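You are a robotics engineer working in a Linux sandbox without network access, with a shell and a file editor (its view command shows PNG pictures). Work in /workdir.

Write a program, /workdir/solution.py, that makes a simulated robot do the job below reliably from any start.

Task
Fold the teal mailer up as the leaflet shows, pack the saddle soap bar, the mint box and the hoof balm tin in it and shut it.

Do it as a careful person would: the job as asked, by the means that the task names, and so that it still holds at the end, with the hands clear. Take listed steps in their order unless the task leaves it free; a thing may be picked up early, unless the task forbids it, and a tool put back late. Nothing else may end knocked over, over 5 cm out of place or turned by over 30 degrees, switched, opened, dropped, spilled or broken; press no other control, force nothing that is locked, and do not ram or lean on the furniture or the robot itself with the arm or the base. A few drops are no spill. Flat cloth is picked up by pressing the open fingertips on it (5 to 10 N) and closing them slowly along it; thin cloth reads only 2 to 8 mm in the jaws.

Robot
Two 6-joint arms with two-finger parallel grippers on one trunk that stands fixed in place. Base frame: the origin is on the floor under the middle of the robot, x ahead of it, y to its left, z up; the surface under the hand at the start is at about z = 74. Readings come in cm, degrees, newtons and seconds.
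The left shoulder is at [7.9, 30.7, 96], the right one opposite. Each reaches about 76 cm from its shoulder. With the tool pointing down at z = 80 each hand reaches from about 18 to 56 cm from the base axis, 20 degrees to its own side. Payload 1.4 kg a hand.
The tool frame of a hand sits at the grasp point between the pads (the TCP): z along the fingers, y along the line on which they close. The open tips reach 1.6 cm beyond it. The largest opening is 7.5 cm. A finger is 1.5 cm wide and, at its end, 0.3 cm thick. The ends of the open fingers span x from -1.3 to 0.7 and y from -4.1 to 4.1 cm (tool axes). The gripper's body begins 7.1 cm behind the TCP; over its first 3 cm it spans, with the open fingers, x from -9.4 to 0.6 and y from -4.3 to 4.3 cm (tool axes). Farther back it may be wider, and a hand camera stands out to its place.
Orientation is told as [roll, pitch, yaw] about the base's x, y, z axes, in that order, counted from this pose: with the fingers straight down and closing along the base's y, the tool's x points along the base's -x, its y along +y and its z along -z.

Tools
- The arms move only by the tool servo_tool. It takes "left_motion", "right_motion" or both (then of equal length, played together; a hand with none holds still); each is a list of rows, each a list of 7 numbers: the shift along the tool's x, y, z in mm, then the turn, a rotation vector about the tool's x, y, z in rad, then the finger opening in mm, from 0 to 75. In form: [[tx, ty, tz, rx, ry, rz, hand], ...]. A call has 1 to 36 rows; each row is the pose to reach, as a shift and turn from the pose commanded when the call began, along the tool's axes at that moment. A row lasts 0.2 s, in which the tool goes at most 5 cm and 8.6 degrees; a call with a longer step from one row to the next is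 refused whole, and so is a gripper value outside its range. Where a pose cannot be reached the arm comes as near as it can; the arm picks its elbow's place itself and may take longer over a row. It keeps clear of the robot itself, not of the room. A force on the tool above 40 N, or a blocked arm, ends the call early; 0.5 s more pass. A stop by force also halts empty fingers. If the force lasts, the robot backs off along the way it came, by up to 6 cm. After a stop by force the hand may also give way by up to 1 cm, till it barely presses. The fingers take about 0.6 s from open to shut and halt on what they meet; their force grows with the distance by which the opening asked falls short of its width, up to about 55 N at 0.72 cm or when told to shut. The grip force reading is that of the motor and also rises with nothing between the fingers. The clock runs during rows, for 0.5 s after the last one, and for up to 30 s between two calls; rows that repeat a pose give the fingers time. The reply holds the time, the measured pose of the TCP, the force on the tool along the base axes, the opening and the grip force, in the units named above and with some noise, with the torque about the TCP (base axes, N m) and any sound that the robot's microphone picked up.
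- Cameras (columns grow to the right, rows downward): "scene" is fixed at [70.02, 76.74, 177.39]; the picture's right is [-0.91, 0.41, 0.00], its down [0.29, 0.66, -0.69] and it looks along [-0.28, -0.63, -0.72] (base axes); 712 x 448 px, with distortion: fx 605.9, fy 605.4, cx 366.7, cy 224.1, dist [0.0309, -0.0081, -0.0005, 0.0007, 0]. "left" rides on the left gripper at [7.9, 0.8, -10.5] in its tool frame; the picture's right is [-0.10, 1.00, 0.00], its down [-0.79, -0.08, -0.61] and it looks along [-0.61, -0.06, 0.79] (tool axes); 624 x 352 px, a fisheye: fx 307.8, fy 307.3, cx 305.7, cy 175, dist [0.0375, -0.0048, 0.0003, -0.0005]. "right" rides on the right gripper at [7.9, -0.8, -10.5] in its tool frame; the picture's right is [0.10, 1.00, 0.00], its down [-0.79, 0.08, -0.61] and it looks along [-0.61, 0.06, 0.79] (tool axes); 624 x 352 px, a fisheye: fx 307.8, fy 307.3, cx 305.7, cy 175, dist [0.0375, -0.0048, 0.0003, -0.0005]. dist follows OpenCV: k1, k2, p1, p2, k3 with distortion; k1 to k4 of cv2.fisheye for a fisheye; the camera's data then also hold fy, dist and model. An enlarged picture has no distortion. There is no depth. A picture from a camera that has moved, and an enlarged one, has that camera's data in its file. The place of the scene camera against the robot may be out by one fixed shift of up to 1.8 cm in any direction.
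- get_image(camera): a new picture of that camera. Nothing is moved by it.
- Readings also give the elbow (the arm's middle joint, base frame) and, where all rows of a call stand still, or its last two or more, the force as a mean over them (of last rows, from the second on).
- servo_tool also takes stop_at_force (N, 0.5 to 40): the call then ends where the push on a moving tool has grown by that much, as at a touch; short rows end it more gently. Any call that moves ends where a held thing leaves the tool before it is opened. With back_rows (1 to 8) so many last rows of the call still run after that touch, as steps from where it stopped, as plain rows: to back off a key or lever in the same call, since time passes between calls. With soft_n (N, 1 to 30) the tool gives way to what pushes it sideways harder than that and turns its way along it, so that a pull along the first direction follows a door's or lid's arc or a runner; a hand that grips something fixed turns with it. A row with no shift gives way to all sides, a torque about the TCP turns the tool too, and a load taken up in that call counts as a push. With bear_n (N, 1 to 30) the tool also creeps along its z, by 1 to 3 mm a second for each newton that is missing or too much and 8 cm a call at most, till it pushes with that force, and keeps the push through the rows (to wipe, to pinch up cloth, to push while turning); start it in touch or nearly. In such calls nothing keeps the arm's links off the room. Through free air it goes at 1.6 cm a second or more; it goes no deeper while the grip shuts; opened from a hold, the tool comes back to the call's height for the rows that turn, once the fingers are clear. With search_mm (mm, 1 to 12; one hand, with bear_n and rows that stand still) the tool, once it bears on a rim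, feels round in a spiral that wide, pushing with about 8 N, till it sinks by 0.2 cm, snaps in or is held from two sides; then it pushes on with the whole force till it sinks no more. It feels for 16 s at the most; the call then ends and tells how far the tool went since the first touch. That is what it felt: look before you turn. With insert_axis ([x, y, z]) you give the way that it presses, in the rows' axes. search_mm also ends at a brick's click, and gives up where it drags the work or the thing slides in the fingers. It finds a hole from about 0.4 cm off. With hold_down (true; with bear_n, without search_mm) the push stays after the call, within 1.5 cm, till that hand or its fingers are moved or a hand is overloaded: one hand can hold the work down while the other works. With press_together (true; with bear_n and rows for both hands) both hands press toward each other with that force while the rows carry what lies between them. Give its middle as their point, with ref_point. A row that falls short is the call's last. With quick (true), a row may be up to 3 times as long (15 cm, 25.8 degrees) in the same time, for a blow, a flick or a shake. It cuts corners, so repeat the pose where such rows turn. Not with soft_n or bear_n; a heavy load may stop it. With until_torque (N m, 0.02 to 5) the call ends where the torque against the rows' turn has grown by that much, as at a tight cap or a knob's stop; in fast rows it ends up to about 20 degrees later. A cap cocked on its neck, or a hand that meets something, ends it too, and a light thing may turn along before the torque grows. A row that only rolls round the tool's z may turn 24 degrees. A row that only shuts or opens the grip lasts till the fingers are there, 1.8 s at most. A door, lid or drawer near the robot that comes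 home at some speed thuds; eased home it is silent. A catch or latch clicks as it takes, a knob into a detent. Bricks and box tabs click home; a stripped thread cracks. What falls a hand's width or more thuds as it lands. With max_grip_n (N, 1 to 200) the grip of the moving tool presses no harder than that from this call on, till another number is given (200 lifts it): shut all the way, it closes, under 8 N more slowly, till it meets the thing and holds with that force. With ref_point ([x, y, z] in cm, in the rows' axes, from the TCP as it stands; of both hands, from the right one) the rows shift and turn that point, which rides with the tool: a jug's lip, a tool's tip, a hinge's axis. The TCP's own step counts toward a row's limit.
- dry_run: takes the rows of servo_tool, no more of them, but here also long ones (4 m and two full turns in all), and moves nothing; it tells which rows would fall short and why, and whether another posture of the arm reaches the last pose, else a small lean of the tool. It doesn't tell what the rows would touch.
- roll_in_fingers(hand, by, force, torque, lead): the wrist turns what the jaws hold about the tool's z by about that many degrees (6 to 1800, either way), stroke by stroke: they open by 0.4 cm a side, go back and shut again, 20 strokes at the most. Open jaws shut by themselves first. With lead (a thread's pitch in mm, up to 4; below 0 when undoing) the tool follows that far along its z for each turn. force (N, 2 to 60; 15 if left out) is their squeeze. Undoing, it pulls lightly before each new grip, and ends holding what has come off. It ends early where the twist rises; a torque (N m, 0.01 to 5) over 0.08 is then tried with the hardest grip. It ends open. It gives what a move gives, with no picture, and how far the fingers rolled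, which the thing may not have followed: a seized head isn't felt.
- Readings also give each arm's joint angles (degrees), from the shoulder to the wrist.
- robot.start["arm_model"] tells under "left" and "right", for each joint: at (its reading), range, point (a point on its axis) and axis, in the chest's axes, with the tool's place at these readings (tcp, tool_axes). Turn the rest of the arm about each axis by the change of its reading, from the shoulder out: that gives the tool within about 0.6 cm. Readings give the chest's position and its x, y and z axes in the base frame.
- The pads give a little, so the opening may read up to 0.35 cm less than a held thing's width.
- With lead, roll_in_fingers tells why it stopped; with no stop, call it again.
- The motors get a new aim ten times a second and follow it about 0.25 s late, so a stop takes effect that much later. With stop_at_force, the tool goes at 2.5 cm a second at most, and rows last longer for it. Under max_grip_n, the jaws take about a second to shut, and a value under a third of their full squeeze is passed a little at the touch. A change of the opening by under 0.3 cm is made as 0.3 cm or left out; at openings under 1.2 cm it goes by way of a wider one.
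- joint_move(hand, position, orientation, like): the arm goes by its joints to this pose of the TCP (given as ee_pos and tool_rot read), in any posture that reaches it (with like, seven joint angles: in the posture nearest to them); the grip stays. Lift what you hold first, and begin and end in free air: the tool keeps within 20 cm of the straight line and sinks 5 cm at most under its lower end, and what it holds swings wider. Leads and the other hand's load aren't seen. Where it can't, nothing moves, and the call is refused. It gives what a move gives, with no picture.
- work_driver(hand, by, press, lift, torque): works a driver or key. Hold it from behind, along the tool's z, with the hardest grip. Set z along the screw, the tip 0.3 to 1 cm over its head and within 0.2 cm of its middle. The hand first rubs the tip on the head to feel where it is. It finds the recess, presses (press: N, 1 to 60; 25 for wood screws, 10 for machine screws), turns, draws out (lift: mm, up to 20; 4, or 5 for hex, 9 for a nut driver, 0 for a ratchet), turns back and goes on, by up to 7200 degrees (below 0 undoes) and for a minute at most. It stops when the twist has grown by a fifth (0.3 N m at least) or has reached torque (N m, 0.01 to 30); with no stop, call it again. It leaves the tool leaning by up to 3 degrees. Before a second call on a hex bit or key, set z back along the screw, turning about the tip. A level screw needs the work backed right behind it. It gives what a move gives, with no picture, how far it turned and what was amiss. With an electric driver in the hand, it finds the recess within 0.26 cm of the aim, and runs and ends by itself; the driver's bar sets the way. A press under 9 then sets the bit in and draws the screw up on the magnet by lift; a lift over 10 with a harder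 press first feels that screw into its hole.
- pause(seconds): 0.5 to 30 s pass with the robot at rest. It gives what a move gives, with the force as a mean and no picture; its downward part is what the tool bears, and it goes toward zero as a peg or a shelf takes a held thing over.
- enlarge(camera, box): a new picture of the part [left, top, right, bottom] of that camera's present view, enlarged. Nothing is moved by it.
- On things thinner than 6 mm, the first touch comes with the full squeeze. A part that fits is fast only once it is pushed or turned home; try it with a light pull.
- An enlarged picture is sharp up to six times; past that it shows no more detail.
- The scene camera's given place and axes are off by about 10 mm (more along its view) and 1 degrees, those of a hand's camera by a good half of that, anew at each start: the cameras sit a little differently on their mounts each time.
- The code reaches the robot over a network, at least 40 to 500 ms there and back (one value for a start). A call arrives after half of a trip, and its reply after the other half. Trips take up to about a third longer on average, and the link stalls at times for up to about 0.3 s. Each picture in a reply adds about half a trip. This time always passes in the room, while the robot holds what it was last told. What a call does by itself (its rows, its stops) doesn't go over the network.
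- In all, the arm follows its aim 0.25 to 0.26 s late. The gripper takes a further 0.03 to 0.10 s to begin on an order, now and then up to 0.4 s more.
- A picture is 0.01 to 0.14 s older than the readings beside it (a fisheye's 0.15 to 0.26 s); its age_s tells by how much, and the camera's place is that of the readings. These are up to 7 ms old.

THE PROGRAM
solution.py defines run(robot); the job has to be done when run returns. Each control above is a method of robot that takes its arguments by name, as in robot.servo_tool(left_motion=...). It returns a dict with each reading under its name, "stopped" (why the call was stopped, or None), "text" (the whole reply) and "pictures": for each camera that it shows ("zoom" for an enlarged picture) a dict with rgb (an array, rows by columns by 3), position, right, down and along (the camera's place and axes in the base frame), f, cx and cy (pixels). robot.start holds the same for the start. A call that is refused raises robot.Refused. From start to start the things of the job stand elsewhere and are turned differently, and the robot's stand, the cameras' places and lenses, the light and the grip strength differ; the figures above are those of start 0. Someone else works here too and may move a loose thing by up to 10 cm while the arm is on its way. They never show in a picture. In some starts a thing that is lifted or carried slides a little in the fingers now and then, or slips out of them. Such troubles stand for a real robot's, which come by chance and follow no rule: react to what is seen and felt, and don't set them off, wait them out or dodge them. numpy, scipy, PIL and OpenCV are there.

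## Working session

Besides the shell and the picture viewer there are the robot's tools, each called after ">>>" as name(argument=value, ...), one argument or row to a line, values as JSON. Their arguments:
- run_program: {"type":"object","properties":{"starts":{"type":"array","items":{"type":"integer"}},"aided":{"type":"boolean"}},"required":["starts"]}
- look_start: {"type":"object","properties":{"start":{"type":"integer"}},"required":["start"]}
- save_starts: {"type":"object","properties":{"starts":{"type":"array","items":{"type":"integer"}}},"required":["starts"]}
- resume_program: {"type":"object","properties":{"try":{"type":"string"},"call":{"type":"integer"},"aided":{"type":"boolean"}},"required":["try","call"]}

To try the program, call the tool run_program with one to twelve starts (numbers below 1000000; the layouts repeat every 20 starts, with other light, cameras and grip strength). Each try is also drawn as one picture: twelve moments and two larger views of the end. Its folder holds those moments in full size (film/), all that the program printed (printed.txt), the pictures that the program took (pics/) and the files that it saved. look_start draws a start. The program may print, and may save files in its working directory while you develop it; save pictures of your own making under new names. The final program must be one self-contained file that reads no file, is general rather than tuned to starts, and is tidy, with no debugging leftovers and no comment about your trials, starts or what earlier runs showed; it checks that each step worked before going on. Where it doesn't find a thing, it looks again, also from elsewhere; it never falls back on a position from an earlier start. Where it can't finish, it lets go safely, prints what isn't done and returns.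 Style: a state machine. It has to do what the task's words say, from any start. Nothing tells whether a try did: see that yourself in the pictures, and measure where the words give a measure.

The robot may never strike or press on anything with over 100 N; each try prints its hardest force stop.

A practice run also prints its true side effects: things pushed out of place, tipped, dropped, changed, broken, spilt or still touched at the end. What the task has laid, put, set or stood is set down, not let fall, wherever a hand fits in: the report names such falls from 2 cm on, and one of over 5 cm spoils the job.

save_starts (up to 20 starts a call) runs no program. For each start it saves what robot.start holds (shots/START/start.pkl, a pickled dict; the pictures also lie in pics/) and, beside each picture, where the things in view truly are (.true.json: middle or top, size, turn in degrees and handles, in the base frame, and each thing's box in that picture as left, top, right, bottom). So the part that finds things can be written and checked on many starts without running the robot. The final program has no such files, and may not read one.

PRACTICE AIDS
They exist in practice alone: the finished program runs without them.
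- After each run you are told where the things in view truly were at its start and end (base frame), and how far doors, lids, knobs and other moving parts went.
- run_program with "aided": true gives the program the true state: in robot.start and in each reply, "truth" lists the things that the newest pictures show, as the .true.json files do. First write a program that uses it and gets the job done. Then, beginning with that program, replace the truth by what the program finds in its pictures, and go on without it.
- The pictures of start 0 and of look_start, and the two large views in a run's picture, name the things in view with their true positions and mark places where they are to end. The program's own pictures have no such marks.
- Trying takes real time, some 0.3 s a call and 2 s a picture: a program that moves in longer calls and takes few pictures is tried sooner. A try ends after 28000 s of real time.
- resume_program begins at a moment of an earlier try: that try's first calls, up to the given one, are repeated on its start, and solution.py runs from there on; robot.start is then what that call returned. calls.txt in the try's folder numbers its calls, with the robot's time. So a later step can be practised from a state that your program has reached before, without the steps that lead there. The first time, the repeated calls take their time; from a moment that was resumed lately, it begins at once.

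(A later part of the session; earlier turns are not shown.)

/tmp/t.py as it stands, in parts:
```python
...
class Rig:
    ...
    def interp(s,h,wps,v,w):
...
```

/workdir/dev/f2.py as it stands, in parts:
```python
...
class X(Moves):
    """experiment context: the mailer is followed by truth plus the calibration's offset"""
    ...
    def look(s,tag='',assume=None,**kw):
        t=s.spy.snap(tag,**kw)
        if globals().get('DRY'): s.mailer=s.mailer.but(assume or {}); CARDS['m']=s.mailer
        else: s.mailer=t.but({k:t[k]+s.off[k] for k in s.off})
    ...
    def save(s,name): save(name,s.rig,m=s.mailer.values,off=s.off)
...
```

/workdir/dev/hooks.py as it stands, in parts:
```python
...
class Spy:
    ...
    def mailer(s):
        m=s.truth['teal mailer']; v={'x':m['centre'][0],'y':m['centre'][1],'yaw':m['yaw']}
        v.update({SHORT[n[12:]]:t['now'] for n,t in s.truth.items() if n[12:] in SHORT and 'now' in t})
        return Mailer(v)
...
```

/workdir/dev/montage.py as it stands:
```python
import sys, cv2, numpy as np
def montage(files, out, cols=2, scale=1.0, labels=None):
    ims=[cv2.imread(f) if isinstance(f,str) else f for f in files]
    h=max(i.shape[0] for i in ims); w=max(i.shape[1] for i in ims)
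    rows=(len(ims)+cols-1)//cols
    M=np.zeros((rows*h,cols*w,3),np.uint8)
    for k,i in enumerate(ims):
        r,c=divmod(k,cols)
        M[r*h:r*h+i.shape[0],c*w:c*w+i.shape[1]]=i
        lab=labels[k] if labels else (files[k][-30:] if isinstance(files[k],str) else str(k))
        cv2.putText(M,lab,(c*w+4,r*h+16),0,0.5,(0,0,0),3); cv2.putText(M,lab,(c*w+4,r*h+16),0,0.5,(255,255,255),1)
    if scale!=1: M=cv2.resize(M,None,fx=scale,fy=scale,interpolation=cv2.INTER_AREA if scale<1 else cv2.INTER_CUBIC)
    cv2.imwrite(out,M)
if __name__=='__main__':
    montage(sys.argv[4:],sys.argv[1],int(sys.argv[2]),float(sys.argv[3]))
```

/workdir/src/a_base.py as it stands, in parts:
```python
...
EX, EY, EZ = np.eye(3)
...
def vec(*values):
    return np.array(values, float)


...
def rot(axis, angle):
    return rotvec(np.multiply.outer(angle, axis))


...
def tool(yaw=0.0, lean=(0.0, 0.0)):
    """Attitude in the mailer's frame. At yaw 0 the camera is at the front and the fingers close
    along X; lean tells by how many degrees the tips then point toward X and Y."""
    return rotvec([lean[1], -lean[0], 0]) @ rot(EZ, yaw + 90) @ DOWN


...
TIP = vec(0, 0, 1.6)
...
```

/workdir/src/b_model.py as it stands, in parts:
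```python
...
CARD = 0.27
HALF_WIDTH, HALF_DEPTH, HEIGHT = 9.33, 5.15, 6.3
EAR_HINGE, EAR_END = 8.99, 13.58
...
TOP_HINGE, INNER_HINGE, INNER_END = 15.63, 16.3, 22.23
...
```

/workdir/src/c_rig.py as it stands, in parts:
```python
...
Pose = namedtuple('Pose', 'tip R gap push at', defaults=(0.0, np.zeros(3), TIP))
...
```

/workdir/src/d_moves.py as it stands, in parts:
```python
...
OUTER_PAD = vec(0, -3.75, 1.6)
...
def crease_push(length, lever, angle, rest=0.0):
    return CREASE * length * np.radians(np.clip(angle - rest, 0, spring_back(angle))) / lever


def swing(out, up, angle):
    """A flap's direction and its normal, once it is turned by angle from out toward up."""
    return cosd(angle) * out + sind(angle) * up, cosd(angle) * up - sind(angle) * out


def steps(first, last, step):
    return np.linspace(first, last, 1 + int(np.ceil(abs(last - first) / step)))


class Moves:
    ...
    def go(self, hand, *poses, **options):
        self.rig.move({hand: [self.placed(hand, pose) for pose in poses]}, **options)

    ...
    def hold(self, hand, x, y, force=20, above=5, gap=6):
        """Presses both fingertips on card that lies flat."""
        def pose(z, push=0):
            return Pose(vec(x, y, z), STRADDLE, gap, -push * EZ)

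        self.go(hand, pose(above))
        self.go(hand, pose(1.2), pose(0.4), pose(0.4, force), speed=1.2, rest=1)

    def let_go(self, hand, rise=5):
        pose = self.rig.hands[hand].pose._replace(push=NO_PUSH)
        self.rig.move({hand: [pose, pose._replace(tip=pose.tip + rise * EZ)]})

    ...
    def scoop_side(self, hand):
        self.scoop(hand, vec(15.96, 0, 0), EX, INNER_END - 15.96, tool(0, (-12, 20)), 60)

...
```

```bash
cd /workdir; cat src/d_moves.py; cat dev/f2.py dev/g11.py dev/build.py dev/last.sh
```

```text
# ---------------------------------------------------------------- strokes

NO_PUSH = np.zeros(3)
OUTER_PAD = vec(0, -3.75, 1.6)
STRADDLE = tool(90, (-30, 0))
CREASE = 0.9        # N cm per radian and cm of crease


def spring_back(angle):
    """By how much a crease that is bent to this angle opens again."""
    return 6.5 + 0.41 * angle


def crease_push(length, lever, angle, rest=0.0):
    return CREASE * length * np.radians(np.clip(angle - rest, 0, spring_back(angle))) / lever


def swing(out, up, angle):
    """A flap's direction and its normal, once it is turned by angle from out toward up."""
    return cosd(angle) * out + sind(angle) * up, cosd(angle) * up - sind(angle) * out


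def steps(first, last, step):
    return np.linspace(first, last, 1 + int(np.ceil(abs(last - first) / step)))


class Moves:
    """The strokes that fold the card. Their poses are told in the mailer's frame as for the right hand,
    by the place of the tool's point that does the work, and are mirrored for the left hand."""

    def __init__(self, rig, mailer):
        self.rig, self.mailer = rig, mailer

    def placed(self, hand, pose, mailer=None):
        mailer, side = mailer or self.mailer, SIDE[hand]
        mirror, at = vec(side, 1, 1), pose.at * vec(1, side, 1)
        R = mailer.R @ (mirror[:, None] * pose.R * vec(1, side, 1))
        return Pose(mailer.world(mirror * pose.tip) - R @ (at - TIP), R, pose.gap, mailer.R @ (mirror * pose.push), at)

    def go(self, hand, *poses, **options):
        self.rig.move({hand: [self.placed(hand, pose) for pose in poses]}, **options)

    def where(self, hand):
        pose = self.rig.at(hand)
        return self.mailer.local(pose.tip + pose.R @ (self.rig.hands[hand].pose.at - TIP)) * vec(SIDE[hand], 1, 1)

    def hold(self, hand, x, y, force=20, above=5, gap=6):
        """Presses both fingertips on card that lies flat."""
        def pose(z, push=0):
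            return Pose(vec(x, y, z), STRADDLE, gap, -push * EZ)

        self.go(hand, pose(above))
        self.go(hand, pose(1.2), pose(0.4), pose(0.4, force), speed=1.2, rest=1)

    def let_go(self, hand, rise=5):
        pose = self.rig.hands[hand].pose._replace(push=NO_PUSH)
        self.rig.move({hand: [pose, pose._replace(tip=pose.tip + rise * EZ)]})

    def drag(self, spot, R, gap, goal):
        """Slides the mailer to goal under both hands' fingertips."""
        def poses(z, push=0, mailer=None):
            return {hand: self.placed(hand, Pose(vec(*spot, z), R, gap, -push * EZ), mailer) for hand in HANDS}

        def run(*stages, **options):
            self.rig.move({hand: [stage[hand] for stage in stages] for hand in HANDS}, **options)

        run(poses(5), rest=1)
        run(poses(1.2), poses(CARD), poses(CARD, 5), speed=1, rest=1)
        start, end = poses(CARD, 5), poses(CARD, 5, goal)
        pull = {hand: 2.5 * unit(end[hand].tip - start[hand].tip) for hand in HANDS}
        run(*({hand: stage[hand]._replace(push=stage[hand].push + pull[hand]) for hand in HANDS}
              for stage in (start, end)), poses(CARD, 3, goal), speed=0.7, turn=2, rest=2)
        self.mailer = goal
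        run(poses(CARD), poses(5), speed=1.5)

    def scoop(self, hand, hinge, out, length, R, peak, gap=4.0):
        """Presses a pad against a flat flap's cut edge and carries that edge up along its arc."""
        def pose(place, push=NO_PUSH):
            return Pose(place, R, gap, push, TIP + np.sign(out @ R[:, 1]) * gap / 2 * EY)

        edge = hinge + length * out
        landing = edge + 0.7 * out
        self.go(hand, pose(landing + 4 * EZ))
        self.go(hand, pose(landing + EZ), pose(landing + 0.2 * EZ), pose(landing + 0.2 * EZ, -3 * EZ),
                speed=0.6, rest=2)
        floor = self.where(hand)[2] * EZ
        self.go(hand, pose(edge + floor, -2 * out - 3 * EZ), pose(edge + floor, -8 * out - 3 * EZ), speed=0.3, rest=2)
        arc = []
        for angle in steps(0, peak, 4):
            along, normal = swing(out, EZ, angle)
            arc.append(pose(hinge + floor + length * along, -6 * along + min(angle / 20, 1) * normal))
        self.go(hand, *arc, speed=0.4, rest=2)
        self.go(hand, pose(arc[-1].tip), pose(landing + 0.7 * out + arc[-1].tip[2] * EZ), speed=1)

    def scoop_wing(self, hand):
        self.scoop(hand, vec(WING_HINGE, 17.4, 0), EX, WING_END - WING_HINGE, tool(0, (-8, 10)), 40, gap=7.5)

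    def scoop_side(self, hand):
        self.scoop(hand, vec(15.96, 0, 0), EX, INNER_END - 15.96, tool(0, (-12, 20)), 60)

    @staticmethod
    def shovel(hinge, angle, push=0.0, x=6.8):
        """The lower pad under the lid, which is raised by angle about the crease at Y = hinge."""
        along, normal = swing(EY, EZ, angle)
        R = rot(EX, angle / 2) @ tool(0, (-70 - min(angle / 6, 5), 0))
        return Pose(vec(x, hinge, 0.3) + (13.3 - hinge) * along, R, 7.5, push * normal, OUTER_PAD)

    def slide_under_lid(self, hand):
        start, end = self.shovel(0, 0, x=14.5), self.shovel(0, 0, x=6.5)
        self.go(hand, Pose(vec(18, 14, 6), tool(0, (-35, 5)), 7.5), start._replace(tip=start.tip + vec(1, 0, 4)))
        self.go(hand, start, start._replace(push=-EZ), speed=1, rest=1)
        self.go(hand, end._replace(push=-EZ - 2 * EX), speed=0.7, rest=1)

    def tip_base(self, hand):
        """With the front wall held down, raises all the rest and so breaks the front crease."""
        self.go(hand, *(self.shovel(-HALF_DEPTH, angle, min(angle / 4, 2)) for angle in steps(0, 56, 4)),
                speed=1.4, rest=2)
        self.go(hand, *(self.shovel(-HALF_DEPTH, angle) for angle in steps(56, 0, 7)), speed=2.4)

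    def raise_back_wall(self, hand):
        self.go(hand, *(self.shovel(HALF_DEPTH, angle, min(angle / 2, 3.5)) for angle in steps(0, 80, 5)),
                speed=0.8, rest=2)
        self.go(hand, *(self.shovel(HALF_DEPTH, angle) for angle in steps(80, 30, 10)),
                self.shovel(HALF_DEPTH, 30, x=17), speed=1.4)

    def bend_back_wall(self, hand):
        """Pushes the raised back wall from behind till its ears stop it."""
        rest = self.mailer['back']

        def pose(angle, load=1.0, x=7.0, clear=0.0):
            along, normal = swing(EY, EZ, angle)
            place = vec(x, HALF_DEPTH, CARD / 2) + 7 * along - (0.8 + clear) * normal
            R = rot(EX, np.interp(angle, (40, 80), (16, 0))) @ tool(0, (-np.interp(angle, (70, 150), (74, 55)), 0))
            return Pose(place, R, 0, load * crease_push(18, 7, angle, rest) * normal)

        self.go(hand, pose(rest, 0, 17, 1.3), rest=1)
        self.go(hand, pose(rest, 0, 7, 1.3), speed=1.2)
        self.go(hand, *map(pose, steps(rest, 148, 7)), pose(148, 2.2), speed=0.9, rest=3)
        self.go(hand, *(pose(angle, 0) for angle in steps(148, 66, 12)), pose(66, 0, 17), speed=1.5)

    def bend_front_wall(self, hand):
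        """Takes the raised edge on the finger's side, then bends the wall over with the tip."""
        hinge, rest = vec(-3.5, -HALF_DEPTH, CARD / 2), self.mailer['front']

        def pose(angle, load=1.0):
            along, normal = swing(-EY, EZ, angle)
            if angle < 80:
                place, push = hinge + (FRONT_END - HALF_DEPTH) * along - vec(0, 0.65, 2), 3 * EY
            else:
                place, push = hinge + 4.3 * along - 0.5 * normal, 1.2 * crease_push(18, 4.3, angle, rest) * normal
            return Pose(np.maximum(place, vec(-99, -99, 0.3)), tool(90, (-18, 8)), 0, load * push)

        first = pose(rest, 0)
        self.go(hand, first._replace(tip=first.tip + vec(0, -1.2, 3)), first._replace(tip=first.tip - 1.2 * EY),
                speed=1.2, rest=1)
        self.go(hand, first, *map(pose, steps(rest, 90, 6)), speed=0.7)
        self.go(hand, *map(pose, steps(90, 146, 7)), pose(146, 1.6), speed=0.7, rest=3)
        last = pose(62, 0)
        self.go(hand, *(pose(angle, 0) for angle in steps(146, 62, 12)), last._replace(tip=last.tip + 6 * EZ),
                speed=1.2)
def standby(): return Pose(vec(25,-6,18),tool(),0.)
class X(Moves):
    """experiment context: the mailer is followed by truth plus the calibration's offset"""
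    def __init__(s,robot):
        rig,more=restore(robot); super().__init__(rig,Mailer(more['m'])); s.spy=rig.robot; t=s.spy.mailer(); s.trace=None
        s.off=more.get('off') or {k:s.mailer[k]-t[k] for k in ('x','y','yaw')}
    def look(s,tag='',assume=None,**kw):
        t=s.spy.snap(tag,**kw)
        if globals().get('DRY'): s.mailer=s.mailer.but(assume or {}); CARDS['m']=s.mailer
        else: s.mailer=t.but({k:t[k]+s.off[k] for k in s.off})
    def go(s,hand,*poses,**o):
        super().go(hand,*poses,**o)
        if s.trace is not None and (np.abs(poses[-1].push).max()>0 or s.trace.get('all')):
            s.spy.snap(f'{hand[0]}{s.where(hand).round(1)} e{(s.where(hand)-poses[-1].tip).round(1)} g{s.rig.at(hand).gap:.1f}',**{k:v for k,v in s.trace.items() if k not in('all','tip')})
            if s.trace.get('tip'): tipzoom(s,hand,s.trace['tip']); print('#tip')
    def save(s,name): save(name,s.rig,m=s.mailer.values,off=s.off)
def tipzoom(x,h,half=30):
    a=x.rig.hands[h]; p=a.seat[1].T@(a.pose.at-a.seat[0]); off=np.hypot(*p[:2]); u,v=vec(306,175)+308*p[:2]/off*np.arctan2(off,p[2])
    x.spy.enlarge(camera=h,box=[int(u-half*1.5),int(v-half),int(u+half*1.5),int(v+half)])
@logged
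def run(robot):
    x=X(robot); x.look(assume={'right wing':14}); x.trace=dict(at=(0,3,4),half=21)
    x.slide_under_lid('right'); x.trace=None; x.let_go('left',2); x.hold('left',2,-7.4,22,above=2.5,gap=1.5); x.trace=dict(at=(0,3,4),half=21)
    x.tip_base('right'); x.look('down'); x.trace=None
    x.let_go('left',6); x.look('free',{'front':26}); x.hold('left',3,0,20,above=6); x.look('held'); x.trace=dict(at=(0,3,4),half=21)
    x.raise_back_wall('right'); x.look('up',{'back':41}); x.save('up'); x.trace=None
    x.let_go('left',5); x.hold('left',18.8,0); x.trace=dict(at=(0,3,4),half=21)
    x.bend_back_wall('right'); x.look('back',{'back':78})
    x.go('right',Pose(vec(17,-4,12),tool(45,(-25,5)),0),Pose(vec(4,-13,9),tool(90,(0,8)),0)); x.look(); x.save('back')
    x.bend_front_wall('right'); x.look('bent',{'front':78})
    x.go('right',Pose(vec(14,-8,14),tool(0,(-25,10)),7.5),rest=5); keep_view(x.rig,'right','walls'); x.look(); x.save('walls')
"""build.py [experiment.py [checkpoint.pkl]] -> solution.py (no argument: the final program)"""
import sys,glob,base64,zlib,pickle
s=''.join(open(f).read() for f in sorted(glob.glob('/workdir/src/*.py')))
if len(sys.argv)>1:
    s+=open('/workdir/dev/hooks.py').read()
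    if len(sys.argv)>2:
        b=open(sys.argv[2],'rb').read(); s+=f"CHECKPOINT={base64.b64encode(zlib.compress(b))!r}\n"; print('resume at call',pickle.loads(b)['n'])
    else: s+='CHECKPOINT=None\n'
    s+=''.join(open(f).read() for f in sys.argv[1].split(','))
open('/workdir/solution.py','w').write(s); compile(s,'solution.py','exec')
#!/bin/bash
# last.sh [cols scale]: the newest run's log and a montage of its zooms
d=$(ls -d /workdir/runs/* | tail -1); echo $d; cat $d/log.txt
n=$(grep -c '^#' $d/log.txt); python3 /workdir/dev/montage.py /workdir/view/a.png ${1:-3} ${2:-0.62} $(ls $d/pics/*_zoom.png | tail -${3:-$n})
```

```bash
cd /workdir
cat dev/hooks.py dev/dry.py dev/lab.py dev/f1.py; ls runs/032_start7 runs/032_start7/pics | head -60; cat runs/032_start7/log.txt
```

```text
# ================================================================ development hooks
import sys, pickle, base64, time, traceback, zlib
np.set_printoptions(precision=2, suppress=True, linewidth=170)
SHORT={'front wall':'front','back wall':'back','lid':'lid','tuck flap':'tuck'}
for _h in HANDS:
    SHORT.update({f'{_h} front ear':f'{_h} front ear',f'{_h} back ear':f'{_h} back ear',f'{_h} lid wing':f'{_h} wing',f'{_h} outer wall':f'{_h} outer',f'{_h} wall top':f'{_h} top',f'{_h} inner wall':f'{_h} inner'})
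def abbr(n): return ''.join(w[0] for w in n.split()) if ' ' in n else n
class Spy:
    """Counts calls and keeps the newest truth."""
    def __init__(s,robot,n=0):
        s.robot=robot; s.n=n; s.start=robot.start; s.Refused=robot.Refused; s.truth={}; s.take(robot.start); s.time=robot.start.get('time',0); s.scene=robot.start['pictures'].get('scene')
    def take(s,r):
        s.new={t['name']:t for t in r.get('truth',[]) or []}; s.truth.update(s.new); s.time=r.get('time',getattr(s,'__dict__').get('time',0))
    def __getattr__(s,name):
        def call(**kw):
            r=getattr(s.robot,name)(**kw); s.n+=1
            if r.get('pictures'): s.take(r)
            s.time=r.get('time',s.time)
            extra=[l for l in r['text'].splitlines() if any(w in l.lower() for w in ('sound','click','heard','thud','short','could not','left the'))]
            if r.get('stopped') or extra: print('   !',s.n,r.get('stopped'),[e[:200] for e in extra])
            return r
        return call
    def mailer(s):
        m=s.truth['teal mailer']; v={'x':m['centre'][0],'y':m['centre'][1],'yaw':m['yaw']}
        v.update({SHORT[n[12:]]:t['now'] for n,t in s.truth.items() if n[12:] in SHORT and 'now' in t})
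        return Mailer(v)
    def snap(s,tag='',at=(0,3,4),half=17):
        c=s.scene; d=s.mailer().world(at)-c['position']; z=d@c['along']; u=c['cx']+c['f']*(d@c['right'])/z; v=c['cy']+c['f']*(d@c['down'])/z; r=half*c['f']/z
        s.enlarge(camera='scene',box=[int(b) for b in (max(0,u-r*1.5),max(0,v-r),min(712,u+r*1.5),min(448,v+r))])
        m=s.mailer(); seen={SHORT.get(n[12:]) for n in s.new}
        print(f"#{s.n} t{s.time:.0f} {tag} M({m['x']},{m['y']},{m['yaw']:.0f}) tilt{s.truth['teal mailer'].get('tilt')}",' '.join(f"{abbr(k)}{'=' if k in seen else '~'}{m[k]:.0f}" for k in NAMES[1:] if abs(m[k])>0.6),'?',','.join(abbr(k) for k in ('front','back','lid','tuck') if k not in seen))
        return m
def save(name,rig,**more):
    spy=rig.robot; rig.robot=None; reply=rig.reply; rig.reply={k:v for k,v in reply.items() if k!='pictures'}
    scene={k:v for k,v in spy.scene.items() if k!='rgb'}
    open(f'ck_{name}.pkl','wb').write(pickle.dumps(dict(n=spy.n,hands={h:a.__dict__|{'pose':tuple(a.pose)} for h,a in rig.hands.items()},reply=rig.reply,sounds=rig.sounds,scene=scene,truth=spy.truth,more=more)))
    rig.robot=spy; rig.reply=reply; print('saved',name,'call',spy.n)
def restore(robot):
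    d=pickle.loads(zlib.decompress(base64.b64decode(CHECKPOINT))); rig=Rig.__new__(Rig); rig.robot=Spy(robot,d['n']); rig.robot.scene=d['scene']; rig.robot.truth=d['truth']
    rig.reply=d['reply']; rig.sounds=d['sounds']; rig.hands={}
    for h,a in d['hands'].items():
        rig.hands[h]=Hand.__new__(Hand); rig.hands[h].__dict__.update(a); rig.hands[h].pose=Pose(*a['pose'])
    return rig,d['more']
def report(rig,m,hand,tag=''):
    p=rig.at(hand); w=rig.hands[hand].pose
    print(f"  {tag} {hand[0]} tip={m.local(p.tip)} e={(p.tip-w.tip)@m.R} dR={(logrot(p.R@w.R.T)@m.R).round(0)} g={p.gap}")
def keep_view(rig,hand,tag):
    v=rig.view(hand); m=rig.robot.mailer()
    pickle.dump(dict(hand=hand,picture=dict(rgb=v.rgb,f=v.focal[0],fy=v.focal[1],cx=v.centre[0],cy=v.centre[1],dist=v.lens[:-1][::-1]),q=v.q,lead=v.lead,pose=(v.eye,v.axes),truth=m.values),open(f'view_{rig.robot.n:03d}_{tag}.pkl','wb'))
    return v
def logged(body):
    def run(robot):
        out=sys.stdout; sys.stdout=open('log.txt','w',buffering=1)
        try: body(robot)
        except Exception: print(traceback.format_exc()[-900:])
        finally: sys.stdout=out
    return run
"""Runs solution.py on an ideal robot and reports reach margins and clearances."""
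import sys,os,pickle,numpy as np
from scipy.spatial import cKDTree
os.makedirs('/tmp/dry',exist_ok=True); os.chdir('/tmp/dry')
G={'__name__':'sol'}; exec(compile(open('/workdir/solution.py').read(),'solution.py','exec'),G); globals().update({k:v for k,v in G.items() if not k.startswith('__')})
def hand_cloud(gap,side):
    P=[]
    for d in (0,.7,1.5,2.5,3.5,4.5,5.5,6.5,7.5,8.7):
        xf=np.interp(d,[0,2,4,6,7.5,8.7],[-.9,-1.6,-2.8,-5.3,-8.5,-9.4])
        for x in np.linspace(xf,.6,2+int((.6-xf)/1.2)):
            for s in (-1,1):
                for t in (0,.3+.22*d): P.append((x,s*(gap/2+t),1.6-d,0,0 if d<3 else 1))
    for d in (8.7,10.2,11.7):
        for x in np.linspace(-9.4,.6,7):
            for y in np.linspace(-4.3,4.3,7): P.append((x,y,1.6-d,0,2))
    for d in (14,16,18,20): P.append((-4.4,0,1.6-d,3.1,3))
    for t in np.linspace(0,1,6): P.append((-1.5+9.4*t,-.8*side*t,-13.5+3*t,.6+1.2*(t==1),4))
    return np.array(P)
PART=['tip','finger','body','motor','camera','wrist','arm']
def cloud(side,q,gap):
    c=forward(side,q); H=hand_cloud(gap,side); P=[np.c_[c.tcp+H[:,:3]@c.R.T,H[:,3:]]]; _,sh,el,kn,wr,_=c.origins
    P.append([(*wr,4,5),(*kn,4,5),(*(wr+kn)/2,4,5)]); P.append([(*(el+(kn-el)*t),3.8,6) for t in np.linspace(0,1,8)])
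    return np.concatenate(P)
def card_cloud(m,names):
    g=np.stack([*np.meshgrid(np.arange(-23,23,.4),np.arange(-12,28,.4))],-1).reshape(-1,2); n=panel_at(g); k=np.isin(n,[NAMES.index(a) for a in names]); g=np.c_[g[k],np.full(k.sum(),CARD/2)]
    return m.place(n[k],g),n[k]
class Fake:
    class Refused(Exception): pass
    def __init__(s,start,state=None):
        s.start=start; s.t=0; s.n=state['n'] if state else 0; s.m=None; s.all=False
        s.aim={h:(state['hands'][h]['aim'] if state else forward(SIDE[h],read_joints(start,h))[:2]) for h in HANDS}; s.gap={h:(state['hands'][h]['pose'][2] if state else 7.5) for h in HANDS}
    def reply(s):
        r={'time':s.t,'stopped':None,'text':'','pictures':{}}
        for h in HANDS:
            q=inverse(SIDE[h],*s.aim[h])[0]; r[h+'_joint angles']=np.insert(q,2,0); r[h+'_finger_gap']=s.gap[h]
        return r
    def servo_tool(s,**k):
        s.n+=1; a0=dict(s.aim); rows={h:k[h+'_motion'] for h in HANDS if h+'_motion' in k}; n=len(next(iter(rows.values()))); s.t+=n*.2+.7
        for i in range(n):
            for h in rows:
                r=np.array(rows[h][i]); s.aim[h]=(a0[h][0]+a0[h][1]@r[:3]/10,a0[h][1]@rotvec(np.degrees(r[3:6]))); s.gap[h]=r[6]/10
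        return s.reply()
    def pause(s,seconds): s.n+=1; s.t+=seconds; return s.reply()
    def enlarge(s,**k): s.n+=1; return s.reply()
play0=Rig.play; CARDS={'m':None,'names':[]}; G['CARDS']=CARDS
def play(rig,steps,**o):
    W={}; n=len(next(iter(steps.values())))
    def low(k,v,i,what):
        if k not in W or v<W[k][0]: W[k]=(v,i,what)
    card=card_cloud(CARDS['m'],CARDS['names']) if CARDS['m'] is not None and CARDS['names'] else None
    tree=card and cKDTree(card[0])
    import copy; twin={h:copy.copy(a) for h,a in rig.hands.items()}
    for i in range(n):
        C={}; A={h:cloud(a.side,a.aim_at(steps[h][i]) if h in steps else inverse(a.side,*a.aim)[0],a.pose.gap) for h,a in twin.items()}
        for h,a in rig.hands.items():
            p=steps[h][i] if h in steps else a.pose; q,mg=a.joints(p); C[h]=c=cloud(a.side,q,p.gap)
            if h not in steps: continue
            low('reach',mg,i,f'{h[0]} {q.round(0)}')
            k=c[:,4]>0; z=c[k,2]-c[k,3]-TABLE; low('table',z.min(),i,h[0]+PART[int(c[k,4][z.argmin()])])
            k=c[:,4]<6; d=np.linalg.norm(np.maximum(np.abs(c[k,:3]-vec(0,0,88.5))-vec(13,41,3.5),0),axis=1)-c[k,3]; low('platform',d.min(),i,h[0]+PART[int(c[k,4][d.argmin()])])
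            if card:
                k=c[:,4]>0; d,j=tree.query(c[k,:3]); d=d-c[k,3]-CARD/2; low('card',d.min(),i,f'{h[0]}{PART[int(c[k,4][d.argmin()])]}/{NAMES[card[1][j[d.argmin()]]]}')
        for key,a,b in (('hands',C['left'],C['right']),('aims',A['left'],A['right']),('aims',C['left'],A['right']),('aims',A['left'],C['right'])):
            d=np.linalg.norm(a[:,None,:3]-b[None,:,:3],axis=-1)-a[:,None,3]-b[None,:,3]; u,v=np.unravel_index(d.argmin(),d.shape); low(key,d.min(),i,PART[int(a[u,4])]+'/'+PART[int(b[v,4])])
    lim={'reach':8,'table':.25,'platform':1.5,'hands':2.5,'aims':float(os.environ.get('AIMS',2.5)),'card':.4}
    bad=[f'{k} {v:.1f}@{i}/{n} {w}' for k,(v,i,w) in W.items() if v<lim[k]]
    if bad:
        f=sys._getframe(1)
        while f.f_code.co_name in ('move','go','play'): f=f.f_back
        print(f'{f.f_code.co_name}:{f.f_lineno}','; '.join(bad),file=sys.stderr)
    return play0(rig,steps,**o)
Rig.play=play
if __name__=='__main__':
    import zlib,base64
    st=pickle.load(open('/workdir/shots/7/start.pkl','rb')); ck=G.get('CHECKPOINT'); state=ck and pickle.loads(zlib.decompress(base64.b64decode(ck)))
    G['DRY']=True; G["Moves"].where=lambda s,h:s.mailer.local(s.rig.hands[h].pose.tip+s.rig.hands[h].pose.R@(s.rig.hands[h].pose.at-TIP))*vec(SIDE[h],1,1); G["keep_view"]=lambda *a:None
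    f=Fake(st,state); G['run'](f); log=open('log.txt').read()
    print('time',round(f.t)); print(log[-700:] if 'Error' in log else log.splitlines()[-2] if 'Setback' in log else 'ok')
import glob,numpy as np
from scipy.spatial import cKDTree
exec(''.join(open(f).read() for f in sorted(glob.glob('/workdir/src/*.py')))); np.set_printoptions(precision=2,suppress=True,linewidth=200)
MV=Moves(None,None)
def M(x=38,y=0,yaw=-90,**k): return Mailer({'x':x,'y':y,'yaw':yaw,**{a.replace('_',' '):b for a,b in k.items()}})
def margin(pose,m,hand='right',full=False):
    p=MV.placed(hand,pose,m); r=inverse(SIDE[hand],p.tip-p.R@TIP,p.R); return r if full else r[1]
def dense_hand(gap,side=1):
    P=[]
    for d in np.arange(0,8.8,.35):
        xf=np.interp(d,[0,2,4,6,7.5,8.7],[-.8,-1.6,-2.8,-5.3,-8.5,-9.4])
        for x in np.linspace(xf,.6,2+int((.6-xf)/.45)):
            for s in (-1,1):
                for t in (0,.3+.22*d): P.append((x,s*min(gap/2+t,max(4.3,gap/2+.3+.22*min(d,6))),1.6-d,0,0 if d<1.5 else 1))
    for d in np.arange(8.7,11.8,.6):
        for x in np.linspace(-9.4,.6,18):
            for y in np.linspace(-4.3,4.3,15):
                if d<8.8 or x in(-9.4,.6) or abs(y)==4.3: P.append((x,y,1.6-d,0,2))
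    for d in (14,15.5,17,18.5,20): P.append((-4.4,0,1.6-d,3.1,3))
    for t in np.linspace(0,1,10): P.append((-1.5+9.4*t,-.8*side*t,-13.5+3*t,.6+1.2*(t==1),4))
    return np.array(P)
_g=np.stack([*np.meshgrid(np.arange(-23,23,.3),np.arange(-12,28,.3))],-1).reshape(-1,2); _n=panel_at(_g); _g,_n=np.c_[_g[_n>=0],np.full((_n>=0).sum(),CARD/2)],_n[_n>=0]
def card_tree(m,skip=()):
    k=~np.isin(_n,[NAMES.index(a) for a in skip]); return cKDTree(m.place(_n[k],_g[k])),_n[k]
_H={}
def clearance(pose,m,tree,hand='right',tip=False):
    p=MV.placed(hand,pose,m); key=(round(pose.gap,1),hand); H=_H[key] if key in _H else _H.setdefault(key,dense_hand(key[0],SIDE[hand])); H=H if tip else H[H[:,4]>0]
    W=p.tip+(H[:,:3]-TIP)@p.R.T; d,j=tree[0].query(W); d=d-H[:,3]-CARD/2; i=d.argmin(); z=(W[:,2]-H[:,3]-TABLE).min()
    return (round(d[i],2),['tip','finger','body','motor','camera'][int(H[i,4])],NAMES[tree[1][j[i]]]) if d[i]<z else (round(z,2),'','table')
def P(m,tip,R,gap=0.,push=(0,0,0),at=TIP):
    R=m.R@R; return Pose(m.world(tip)-R@(np.array(at,float)-TIP),R,gap,m.R@np.array(push,float),np.array(at,float))
VIEWS=[((12,-4,16),0,(0,0)),((5,0,8),0,(-30,0)),((10,3,10),60,(0,0)),((8,0,8),80,(-40,0)),((6,-5,9),45,(-18,18)),((6,6,10),0,(0,25)),((3,-2,8),-45,(0,5)),((8,-11,8),0,(0,30)),((16,0,7),20,(10,0))]
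def mir(s,tip,yaw,lean): return (s*tip[0],tip[1],tip[2]),tool(s*yaw,(s*lean[0],lean[1]))
def standby(m,h): return P(m,*mir(SIDE[h],(25,-6,18),0,(0,0)))
def calibration(rig,m):
    rig.move({h:[standby(m,h)] for h in HANDS}); V=[]
    for h in HANDS:
        for v in VIEWS:
            rig.move({h:[P(m,*mir(SIDE[h],*v),gap=7.5)]},speed=3,turn=6,rest=5); V.append(rig.view(h))
        rig.move({h:[standby(m,h)]},speed=3,turn=6)
    n=[fit_camera(v,m) for v in V]; print(np.array(n)); V=[v for v,k in zip(V,n) if k>40]
    m,mis=calibrate(rig.hands,V,m); print(m['x'],m['y'],m['yaw'],mis)
    for h in HANDS: print(rig.hands[h].errors)
    rig.wait(1)
    for h,a in rig.hands.items(): a.pose=a.measured(rig.reply)._replace(gap=a.pose.gap); a.q=a.joints(a.pose)[0]
    return m
class X:
    """experiment context: the mailer is followed by truth plus the calibration's offset"""
    def __init__(s,robot):
        s.rig,more=restore(robot); s.spy=s.rig.robot; s.m=Mailer(more['m']); t=s.spy.mailer()
        s.off=more.get('off') or {k:s.m[k]-t[k] for k in ('x','y','yaw')}
    def snap(s,tag='',**kw):
        t=s.spy.snap(tag,**kw); s.m=t.but({k:t[k]+s.off[k] for k in s.off}); return s.m
    def P(s,*a,**k): return P(s.m,*a,**k)
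    def go(s,left=None,right=None,**kw): s.rig.move({h:p for h,p in (('left',left),('right',right)) if p is not None},**kw)
    def rep(s,h,tag=''): report(s.rig,s.m,h,tag)
    def tip(s,h):
        p=s.rig.at(h); return s.m.local(p.tip+p.R@(s.rig.hands[h].pose.at-TIP))
    def save(s,name): save(name,s.rig,m=s.m.values,off=s.off)
    def press(s,h,xy,R,gap=0,n=20,above=6):
        p=lambda z,f=0:s.P((*xy,z),R,gap,(0,0,-f))
        s.go(**{h:[p(above)]}); s.go(**{h:[p(1.2),p(.4),p(.4,n)]},speed=1.2,rest=1)
    def lift(s,h,up=6):
        p=s.rig.hands[h].pose._replace(push=np.zeros(3)); s.go(**{h:[p,p._replace(tip=p.tip+up*EZ)]})
def tipzoom(x,h,half=30):
    a=x.rig.hands[h]; p=a.seat[1].T@(a.pose.at-a.seat[0]); off=np.hypot(*p[:2]); u,v=vec(306,175)+308*p[:2]/off*np.arctan2(off,p[2])
    x.spy.enlarge(camera=h,box=[int(u-half*1.5),int(v-half),int(u+half*1.5),int(v+half)])
runs/032_start7:
calls.txt
ck_back.pkl
ck_up.pkl
ck_walls.pkl
film
film.png
log.txt
pics
printed.txt
solution.py
view_094_walls.pkl

runs/032_start7/pics:
068_zoom.json
068_zoom.png
069_zoom.json
069_zoom.png
073_zoom.json
073_zoom.png
075_zoom.json
075_zoom.png
082_zoom.json
082_zoom.png
084_zoom.json
084_zoom.png
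086_zoom.json
086_zoom.png
090_zoom.json
090_zoom.png
093_zoom.json
093_zoom.png
095_zoom.json
095_zoom.png
104_zoom.json
104_zoom.png
107_zoom.json
107_zoom.png
109_zoom.json
109_zoom.png
113_zoom.json
113_zoom.png
115_zoom.json
115_zoom.png
118_zoom.json
118_zoom.png
120_right.json
120_right.png
121_zoom.json
121_zoom.png
#53 t106  M(38.3,-1.0,-90) tilt0 rw=14 ? 
#56 t112 r[14.5 13.4  0.2] e[ 0.   0.1 -0.1] g7.5 M(38.3,-1.0,-90) tilt0 rw=14 ? lid,tuck
#58 t116 r[ 7.2 13.6  0.1] e[ 0.7  0.3 -0.2] g7.5 M(38.3,-1.0,-90) tilt0 back=5 rw=17 ? 
#63 t128 r[ 7.1  5.  15.1] e[ 0.3 -0.1 -0.5] g7.5 M(35.6,0.0,-89) tilt52 front=52 back=10 lo=5 rw=16 ? 
#65 t131 down M(37.5,0.0,-89) tilt15 front=15 lo=3 rw=15 ro=3 ? 
#67 t135 free M(37.6,0.1,-89) tilt1 front=18 lo=1 rw=16 ? 
#70 t140 held M(37.6,0.1,-89) tilt0 front=18 back=3 lbe=1 lo=1 rw=16 ? 
#72 t146 r[7.3 7.1 7.7] e[ 0.5  0.5 -0.7] g7.5 M(37.6,0.1,-89) tilt0 front=18 back=83 lid=-6 tuck=-2 lbe=1 lo=1 rw=16 ? 
#74 t151 up M(37.6,0.0,-89) tilt0 front=18 back=38 lid~-6 tuck~-2 lbe=1 lo=1 rw=15 ? lid,tuck
saved up call 74
#81 t170 r[ 7.  -0.3  4.3] e[ 0.   0.1 -0.2] g0.0 M(36.7,-0.1,-92) tilt0 front~18 back=139 tuck~-2 lbe=-6 rbe=-6 rw=15 ? front,tuck
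#83 t175 back M(36.7,-0.1,-92) tilt0 front~18 back~139 tuck~-2 lbe=-1 lw=-1 rbe=-1 rw=15 ? front,back,lid,tuck
#85 t181  M(36.7,-0.1,-92) tilt0 front=18 back=73 tuck~-2 lbe=-1 lw=-1 rbe~-1 rw~15 ? lid,tuck
saved back call 85
#88 t188 r[-3.3 -5.3  4.8] e[0.2 0.3 0.3] g0.0 M(37.6,-0.1,-89) tilt0 front=86 back=73 tuck~-2 lbe=-1 lw=-1 rbe~-1 rw~15 ? tuck
#90 t192 r[-3.3 -2.   2.8] e[ 0.2 -0.2 -0.1] g0.0 M(37.6,-0.1,-89) tilt0 front=138 back=73 tuck~-2 lfe=-4 lbe=-1 lw=-1 rfe=-4 rbe~-1 rw~15 ? tuck
#92 t197 bent M(37.6,-0.1,-89) tilt0 front=76 back=73 tuck~-2 lfe=-1 lbe=-1 lw=-1 rfe=-1 rbe~-1 rw~15 ? tuck
#95 t203  M(37.6,-0.1,-89) tilt0 front~76 back~73 tuck~-2 lfe=-1 lbe=-1 lw=-1 rfe=-1 rbe~-1 rw=15 ? front,back,lid,tuck
saved walls call 95
```

```bash
cd /workdir; ls -t runs/032_start7/pics/*zoom.png | head -2; ls start0/pics; ls view
```

```text
runs/032_start7/pics/068_zoom.png
runs/032_start7/pics/069_zoom.png
000_left.json
000_left.png
000_right.json
000_right.png
000_scene.json
000_scene.png
a.png
b.png
rect0.png
rect1.png
```

View /workdir/runs/032_start7/pics/121_zoom.png

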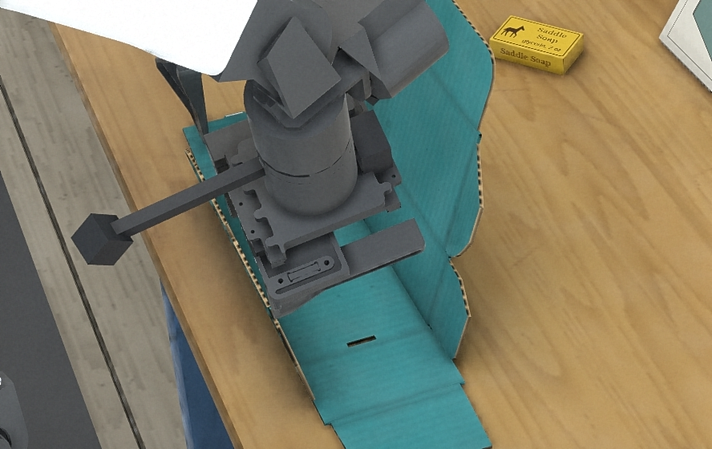

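View /workdir/runs/032_start7/pics/120_right.png

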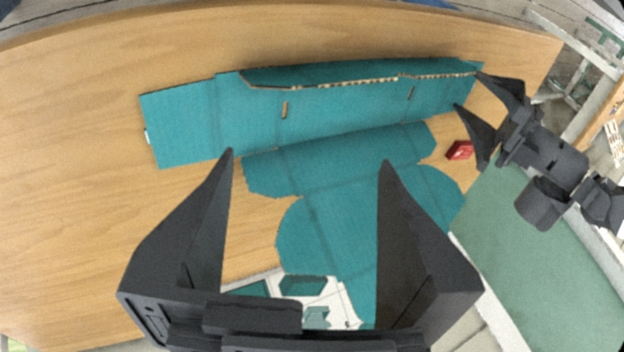

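```bash
cd /workdir; cat >> src/d_moves.py <<'EOF'

    def fold_ear(self, hand, wall):
        """Circles the ear's hinge with the fingertip, low down, where the push tips the wall least."""
        back = 1 if wall == 'back' else -1
        up, inward = swing(back * EY, EZ, self.mailer[wall])
        hinge = vec(EAR_HINGE, back * HALF_DEPTH, CARD / 2) + 2.0 * up

        def pose(angle, load=1.0, away=0.0):
            along, normal = swing(EX, inward, angle)
            R = rot(EZ, -np.interp(angle, (40, 130), (0, 40)[::back])) @ tool(0, (-58, 0))
            place = hinge + 3.2 * along - 0.6 * normal - away * R[:, 2]
            return Pose(place, R, 0, load * crease_push(5.7, 3.2, angle) * normal)

        self.go(hand, pose(-25, 0, 6))
        self.go(hand, pose(-25, 0), speed=1.5, rest=1)
        self.go(hand, *map(pose, steps(-10, 168, 12)), speed=0.8, rest=3)
        self.go(hand, *(pose(angle, 0) for angle in steps(168, 65, 20)), pose(65, 0, 8), speed=1.5)

    @staticmethod
    def side_wall(outer, inner, reach):
        """The point on the inner wall's underside at reach from its hinge, and the way into the card there,
        with the outer wall at the angle outer and the inner one at the angle inner to the table."""
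        along, normal = swing(EX, EZ, inner)
        corner = (vec(HALF_WIDTH, 0, CARD / 2) + (TOP_HINGE - HALF_WIDTH) * swing(EX, EZ, outer)[0]
                  + (INNER_HINGE - TOP_HINGE) * swing(EX, EZ, (outer + inner) / 2)[0])
        return corner + reach * along - CARD / 2 * normal, normal

    def raise_side(self, hand):
        """Slides the lower finger under the scooped inner wall and stands the side up against the ears."""
        def pose(outer, inner, push=0.0, away=0.0):
            place, normal = self.side_wall(outer, inner, 3.8)
            R = rot(EY, 68) @ tool(0, (0, 12))
            return Pose(np.maximum(place + away * EX, vec(-99, -99, 0.3)), R, 7.5, push * normal, OUTER_PAD)

        start = pose(0, 0, away=3.6)
        self.go(hand, start._replace(tip=start.tip + 4 * EZ))
        self.go(hand, start, start._replace(push=-EZ), speed=1, rest=1)
        self.go(hand, pose(0, 0)._replace(push=-EZ - 2 * EX), speed=0.7, rest=1)
        self.go(hand, *(pose(angle, 1.15 * angle, min(angle / 10, 1.5)) for angle in steps(5, 90, 8)),
                pose(90, 130, 2), pose(90, 150, 2.5), speed=1.1, rest=2)
        self.go(hand, pose(90, 110), pose(70, 90), pose(45, 70), pose(45, 70, away=5), speed=2)

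    def roll_side(self, hand):
        """One fingertip leads the inner wall over and down while the other holds the outer wall up."""
        low = vec(HALF_WIDTH + CARD / 2, 0, 2.4)

        def pose(outer, inner, load=1.0, away=0.0):
            place, normal = self.side_wall(outer, inner, 4.0)
            chord = place - low
            gap, lean = (np.linalg.norm(chord), np.degrees(np.arctan2(chord[2], -chord[0]))) if inner > 150 else (7.5, 60)
            push = load * (2 * normal if inner <= 150 else -4 * EX + np.interp(inner, (150, 270), (-2, 0)) * EZ)
            R = rot(EY, lean) @ tool(0, (0, 18))
            return Pose(place + away * EX, R, min(gap, 7.5), push, TIP + min(gap, 7.5) / 2 * EY)

        self.go(hand, pose(45, 80, 0, 4), rest=1)
        self.go(hand, pose(45, 80, 0), pose(70, 100), pose(90, 125), pose(90, 150), speed=1.2)
        self.go(hand, *(pose(90, inner) for inner in steps(155, 215, 8)), speed=0.6, turn=4)
        self.go(hand, *(pose(90, inner) for inner in steps(220, 262, 8)), speed=0.6, turn=4, rest=2)
        self.go(hand, pose(90, 270)._replace(gap=0.7), rest=4)
        loose = pose(90, 270, 0)._replace(tip=vec(EAR_HINGE, 0, 2.4), gap=3.5, at=TIP)
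        self.go(hand, loose, loose._replace(tip=loose.tip + 7 * EZ), speed=1.5)
EOF
cat > dev/g12.py <<'EOF'
@logged
def run(robot):
    x=X(robot); x.go('right',Pose(vec(20,-10,12),tool(0,(-40,10)),0)); x.let_go('left',10); x.hold('left',3,0,20,above=9); x.look('held'); x.trace=dict(at=(4,0,3),half=12)
    x.fold_ear('right','front'); x.look('',{'right front ear':90},**x.trace)
    x.fold_ear('right','back'); x.look('',{'right back ear':90},**x.trace); x.save('ears'); x.trace=dict(at=(9,0,4),half=14)
    x.go('right',Pose(vec(22,0,8),tool(0,(-30,20)),4)); x.scoop_side('right'); x.look('',{'right inner':12},**x.trace); x.save('scooped')
    x.raise_side('right'); x.look('',{'right outer':47,'right top':15,'right inner':15},**x.trace); x.save('raised')
    x.roll_side('right'); x.look('',{'right outer':90,'right top':90,'right inner':90},**x.trace); x.save('rolled')
EOF
sed -i "s/^play0=Rig.play; CARDS={'m':None,'names':\[\]}/play0=Rig.play; CARDS={'m':None,'names':os.environ.get('CARDS','').split(',') if os.environ.get('CARDS') else []}/" dev/dry.py
python3 dev/build.py dev/f2.py,dev/g12.py runs/032_start7/ck_walls.pkl; CARDS='front,back,lid,right wing,left wing,tuck' python3 dev/dry.py
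```

```text
resume at call 95
time 87
okfold_ear:736 reach -0.1@8/9 r [ -2.  32. 175. -71.  47.  55.]; platform -0.4@8/9 rwrist
fold_ear:737 reach 1.9@0/5 r [  2.  38. 173. -77.  50.  58.]; platform -0.2@0/5 rwrist
fold_ear:738 reach 6.0@0/26 r [ 10.  47. 165. -82.  56.  65.]
```

```bash
cd /workdir; python3 - <<'EOF'
s=open('src/d_moves.py').read()
s=s.replace("(0, 40)[::back])) @ tool(0, (-58, 0))","(0, 40) if back > 0 else (15, 0))) @ tool(0, (-56, 0))")
open('src/d_moves.py','w').write(s)
EOF
python3 dev/build.py dev/f2.py,dev/g12.py runs/032_start7/ck_walls.pkl; CARDS='front,back,lid,right wing,left wing,tuck' python3 dev/dry.py
```

```text
resume at call 95
time 84
ok
```

>>> resume_program(
  try="032_start7",
  call=95,
  aided=true,
)

```text
start 7: the program ran to its end; ended at 298 s after 47 calls; force stops 0; side effects: prize box is still touched; picture: runs/033_start7/film.png
truly, at the start (base frame, cm): teal mailer middle [38.3, -1.0, 74.1], turned -90.0 degrees; saddle soap bar middle [64.7, 21.2, 74.9], turned -48.0 degrees; teal mailer inside top [38.7, -1.0, 74.3], turned -90.0 degrees; mint box middle [52.5, 30.1, 74.8], turned 78.0 degrees; hoof balm tin middle [36.5, -51.7, 74.9], turned 162.0 degrees; teal mailer right front ear middle [30.0, -12.2, 74.1], turned to -0.0 degrees (shut 90.0, open 0.0); teal mailer right outer wall middle [38.2, -13.5, 74.1], turned to -0.0 degrees (shut 90.0, open 0.0); teal mailer right wall top middle [38.2, -17.0, 74.1], turned to -0.0 degrees (shut 90.0, open 0.0); teal mailer left front ear middle [30.2, 10.3, 74.1], turned to -0.0 degrees (shut 90.0, open 0.0); teal mailer front wall middle [30.0, -1.0, 74.1], turned to 0.0 degrees (shut 90.0, open 0.0); teal mailer right inner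 wall middle [38.2, -20.4, 74.1], turned to -0.0 degrees (shut 90.0, open 0.0); teal mailer left outer wall middle [38.3, 11.5, 74.1], turned to -0.0 degrees (shut 90.0, open 0.0); teal mailer left wall top middle [38.3, 15.0, 74.1], turned to -0.0 degrees (shut 90.0, open 0.0); teal mailer left inner wall middle [38.4, 18.4, 74.1], turned to -0.0 degrees (shut 90.0, open 0.0); teal mailer right back ear middle [46.4, -12.3, 74.1], turned to 0.0 degrees (shut 90.0, open 0.0); teal mailer left back ear middle [46.5, 10.2, 74.1], turned to 0.0 degrees (shut 90.0, open 0.0)
truly, at the end (base frame, cm): teal mailer middle [37.6, -0.2, 74.1], turned -89.0 degrees; saddle soap bar middle [64.7, 21.2, 74.9], turned -48.0 degrees; teal mailer inside top [38.0, -0.2, 74.3], turned -89.0 degrees; hoof balm tin middle [36.5, -51.7, 74.9], turned 162.0 degrees; teal mailer front wall middle [31.7, -0.2, 77.2], turned to 75.9 degrees (shut 90.0, open 0.0); teal mailer back wall middle [43.7, -0.1, 77.2], turned to 72.7 degrees (shut 90.0, open 0.0); teal mailer left outer wall middle [37.5, 12.3, 74.2], turned to 0.0 degrees (shut 90.0, open 0.0); teal mailer left front ear middle [31.6, 11.0, 77.1], turned to -0.9 degrees (shut 90.0, open 0.0); teal mailer left back ear middle [43.6, 11.1, 77.0], turned to -0.7 degrees (shut 90.0, open 0.0); teal mailer right lid wing middle [45.6, -10.5, 85.1], turned to 15.4 degrees (shut 90.0, open 0.0); teal mailer left wall top middle [37.5, 15.8, 74.2], turned to -0.3 degrees (shut 90.0, open 0.0); teal mailer right front ear middle [31.8, -11.5, 77.1], turned to -0.9 degrees (shut 90.0, open 0.0); teal mailer lid middle [46.1, -0.1, 84.9], turned to 0.4 degrees (shut 90.0, open 0.0); teal mailer left lid wing middle [46.0, 10.4, 84.9],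 turned to -1.4 degrees (shut 90.0, open 0.0); teal mailer right outer wall middle [37.7, -12.7, 74.2], turned to 0.1 degrees (shut 90.0, open 0.0); teal mailer right back ear middle [43.8, -11.4, 77.0], turned to -0.7 degrees (shut 90.0, open 0.0)
truly, parts that move: teal mailer right front ear turns from 90 (shut) to 0 (open) degrees: -0 at the start, -4 to -0 on the way, -0.9 at the end; teal mailer right outer wall turns from 90 (shut) to 0 (open) degrees: -0 at the start, -0 to 4.7 on the way, 0.1 at the end; teal mailer right wall top turns from 90 (shut) to 0 (open) degrees: -0 at the start, -0.1 to -0 on the way, -0.1 at the end; teal mailer left front ear turns from 90 (shut) to 0 (open) degrees: -0 at the start, -3.9 to 1.2 on the way, -0.9 at the end; teal mailer front wall turns from 90 (shut) to 0 (open) degrees: 0 at the start, 0 to 138.2 on the way, 75.9 at the end; teal mailer right inner wall turns from 90 (shut) to 0 (open) degrees: -0 at the start, -0.1 to -0 on the way, -0.1 at the end; teal mailer left outer wall turns from 90 (shut) to 0 (open) degrees: -0 at the start, -0 to 5 on the way, 0 at the end; teal mailer left wall top turns from 90 (shut) to 0 (open) degrees: -0 at the start, -0.3 to -0 on the way, -0.3 at the end
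```

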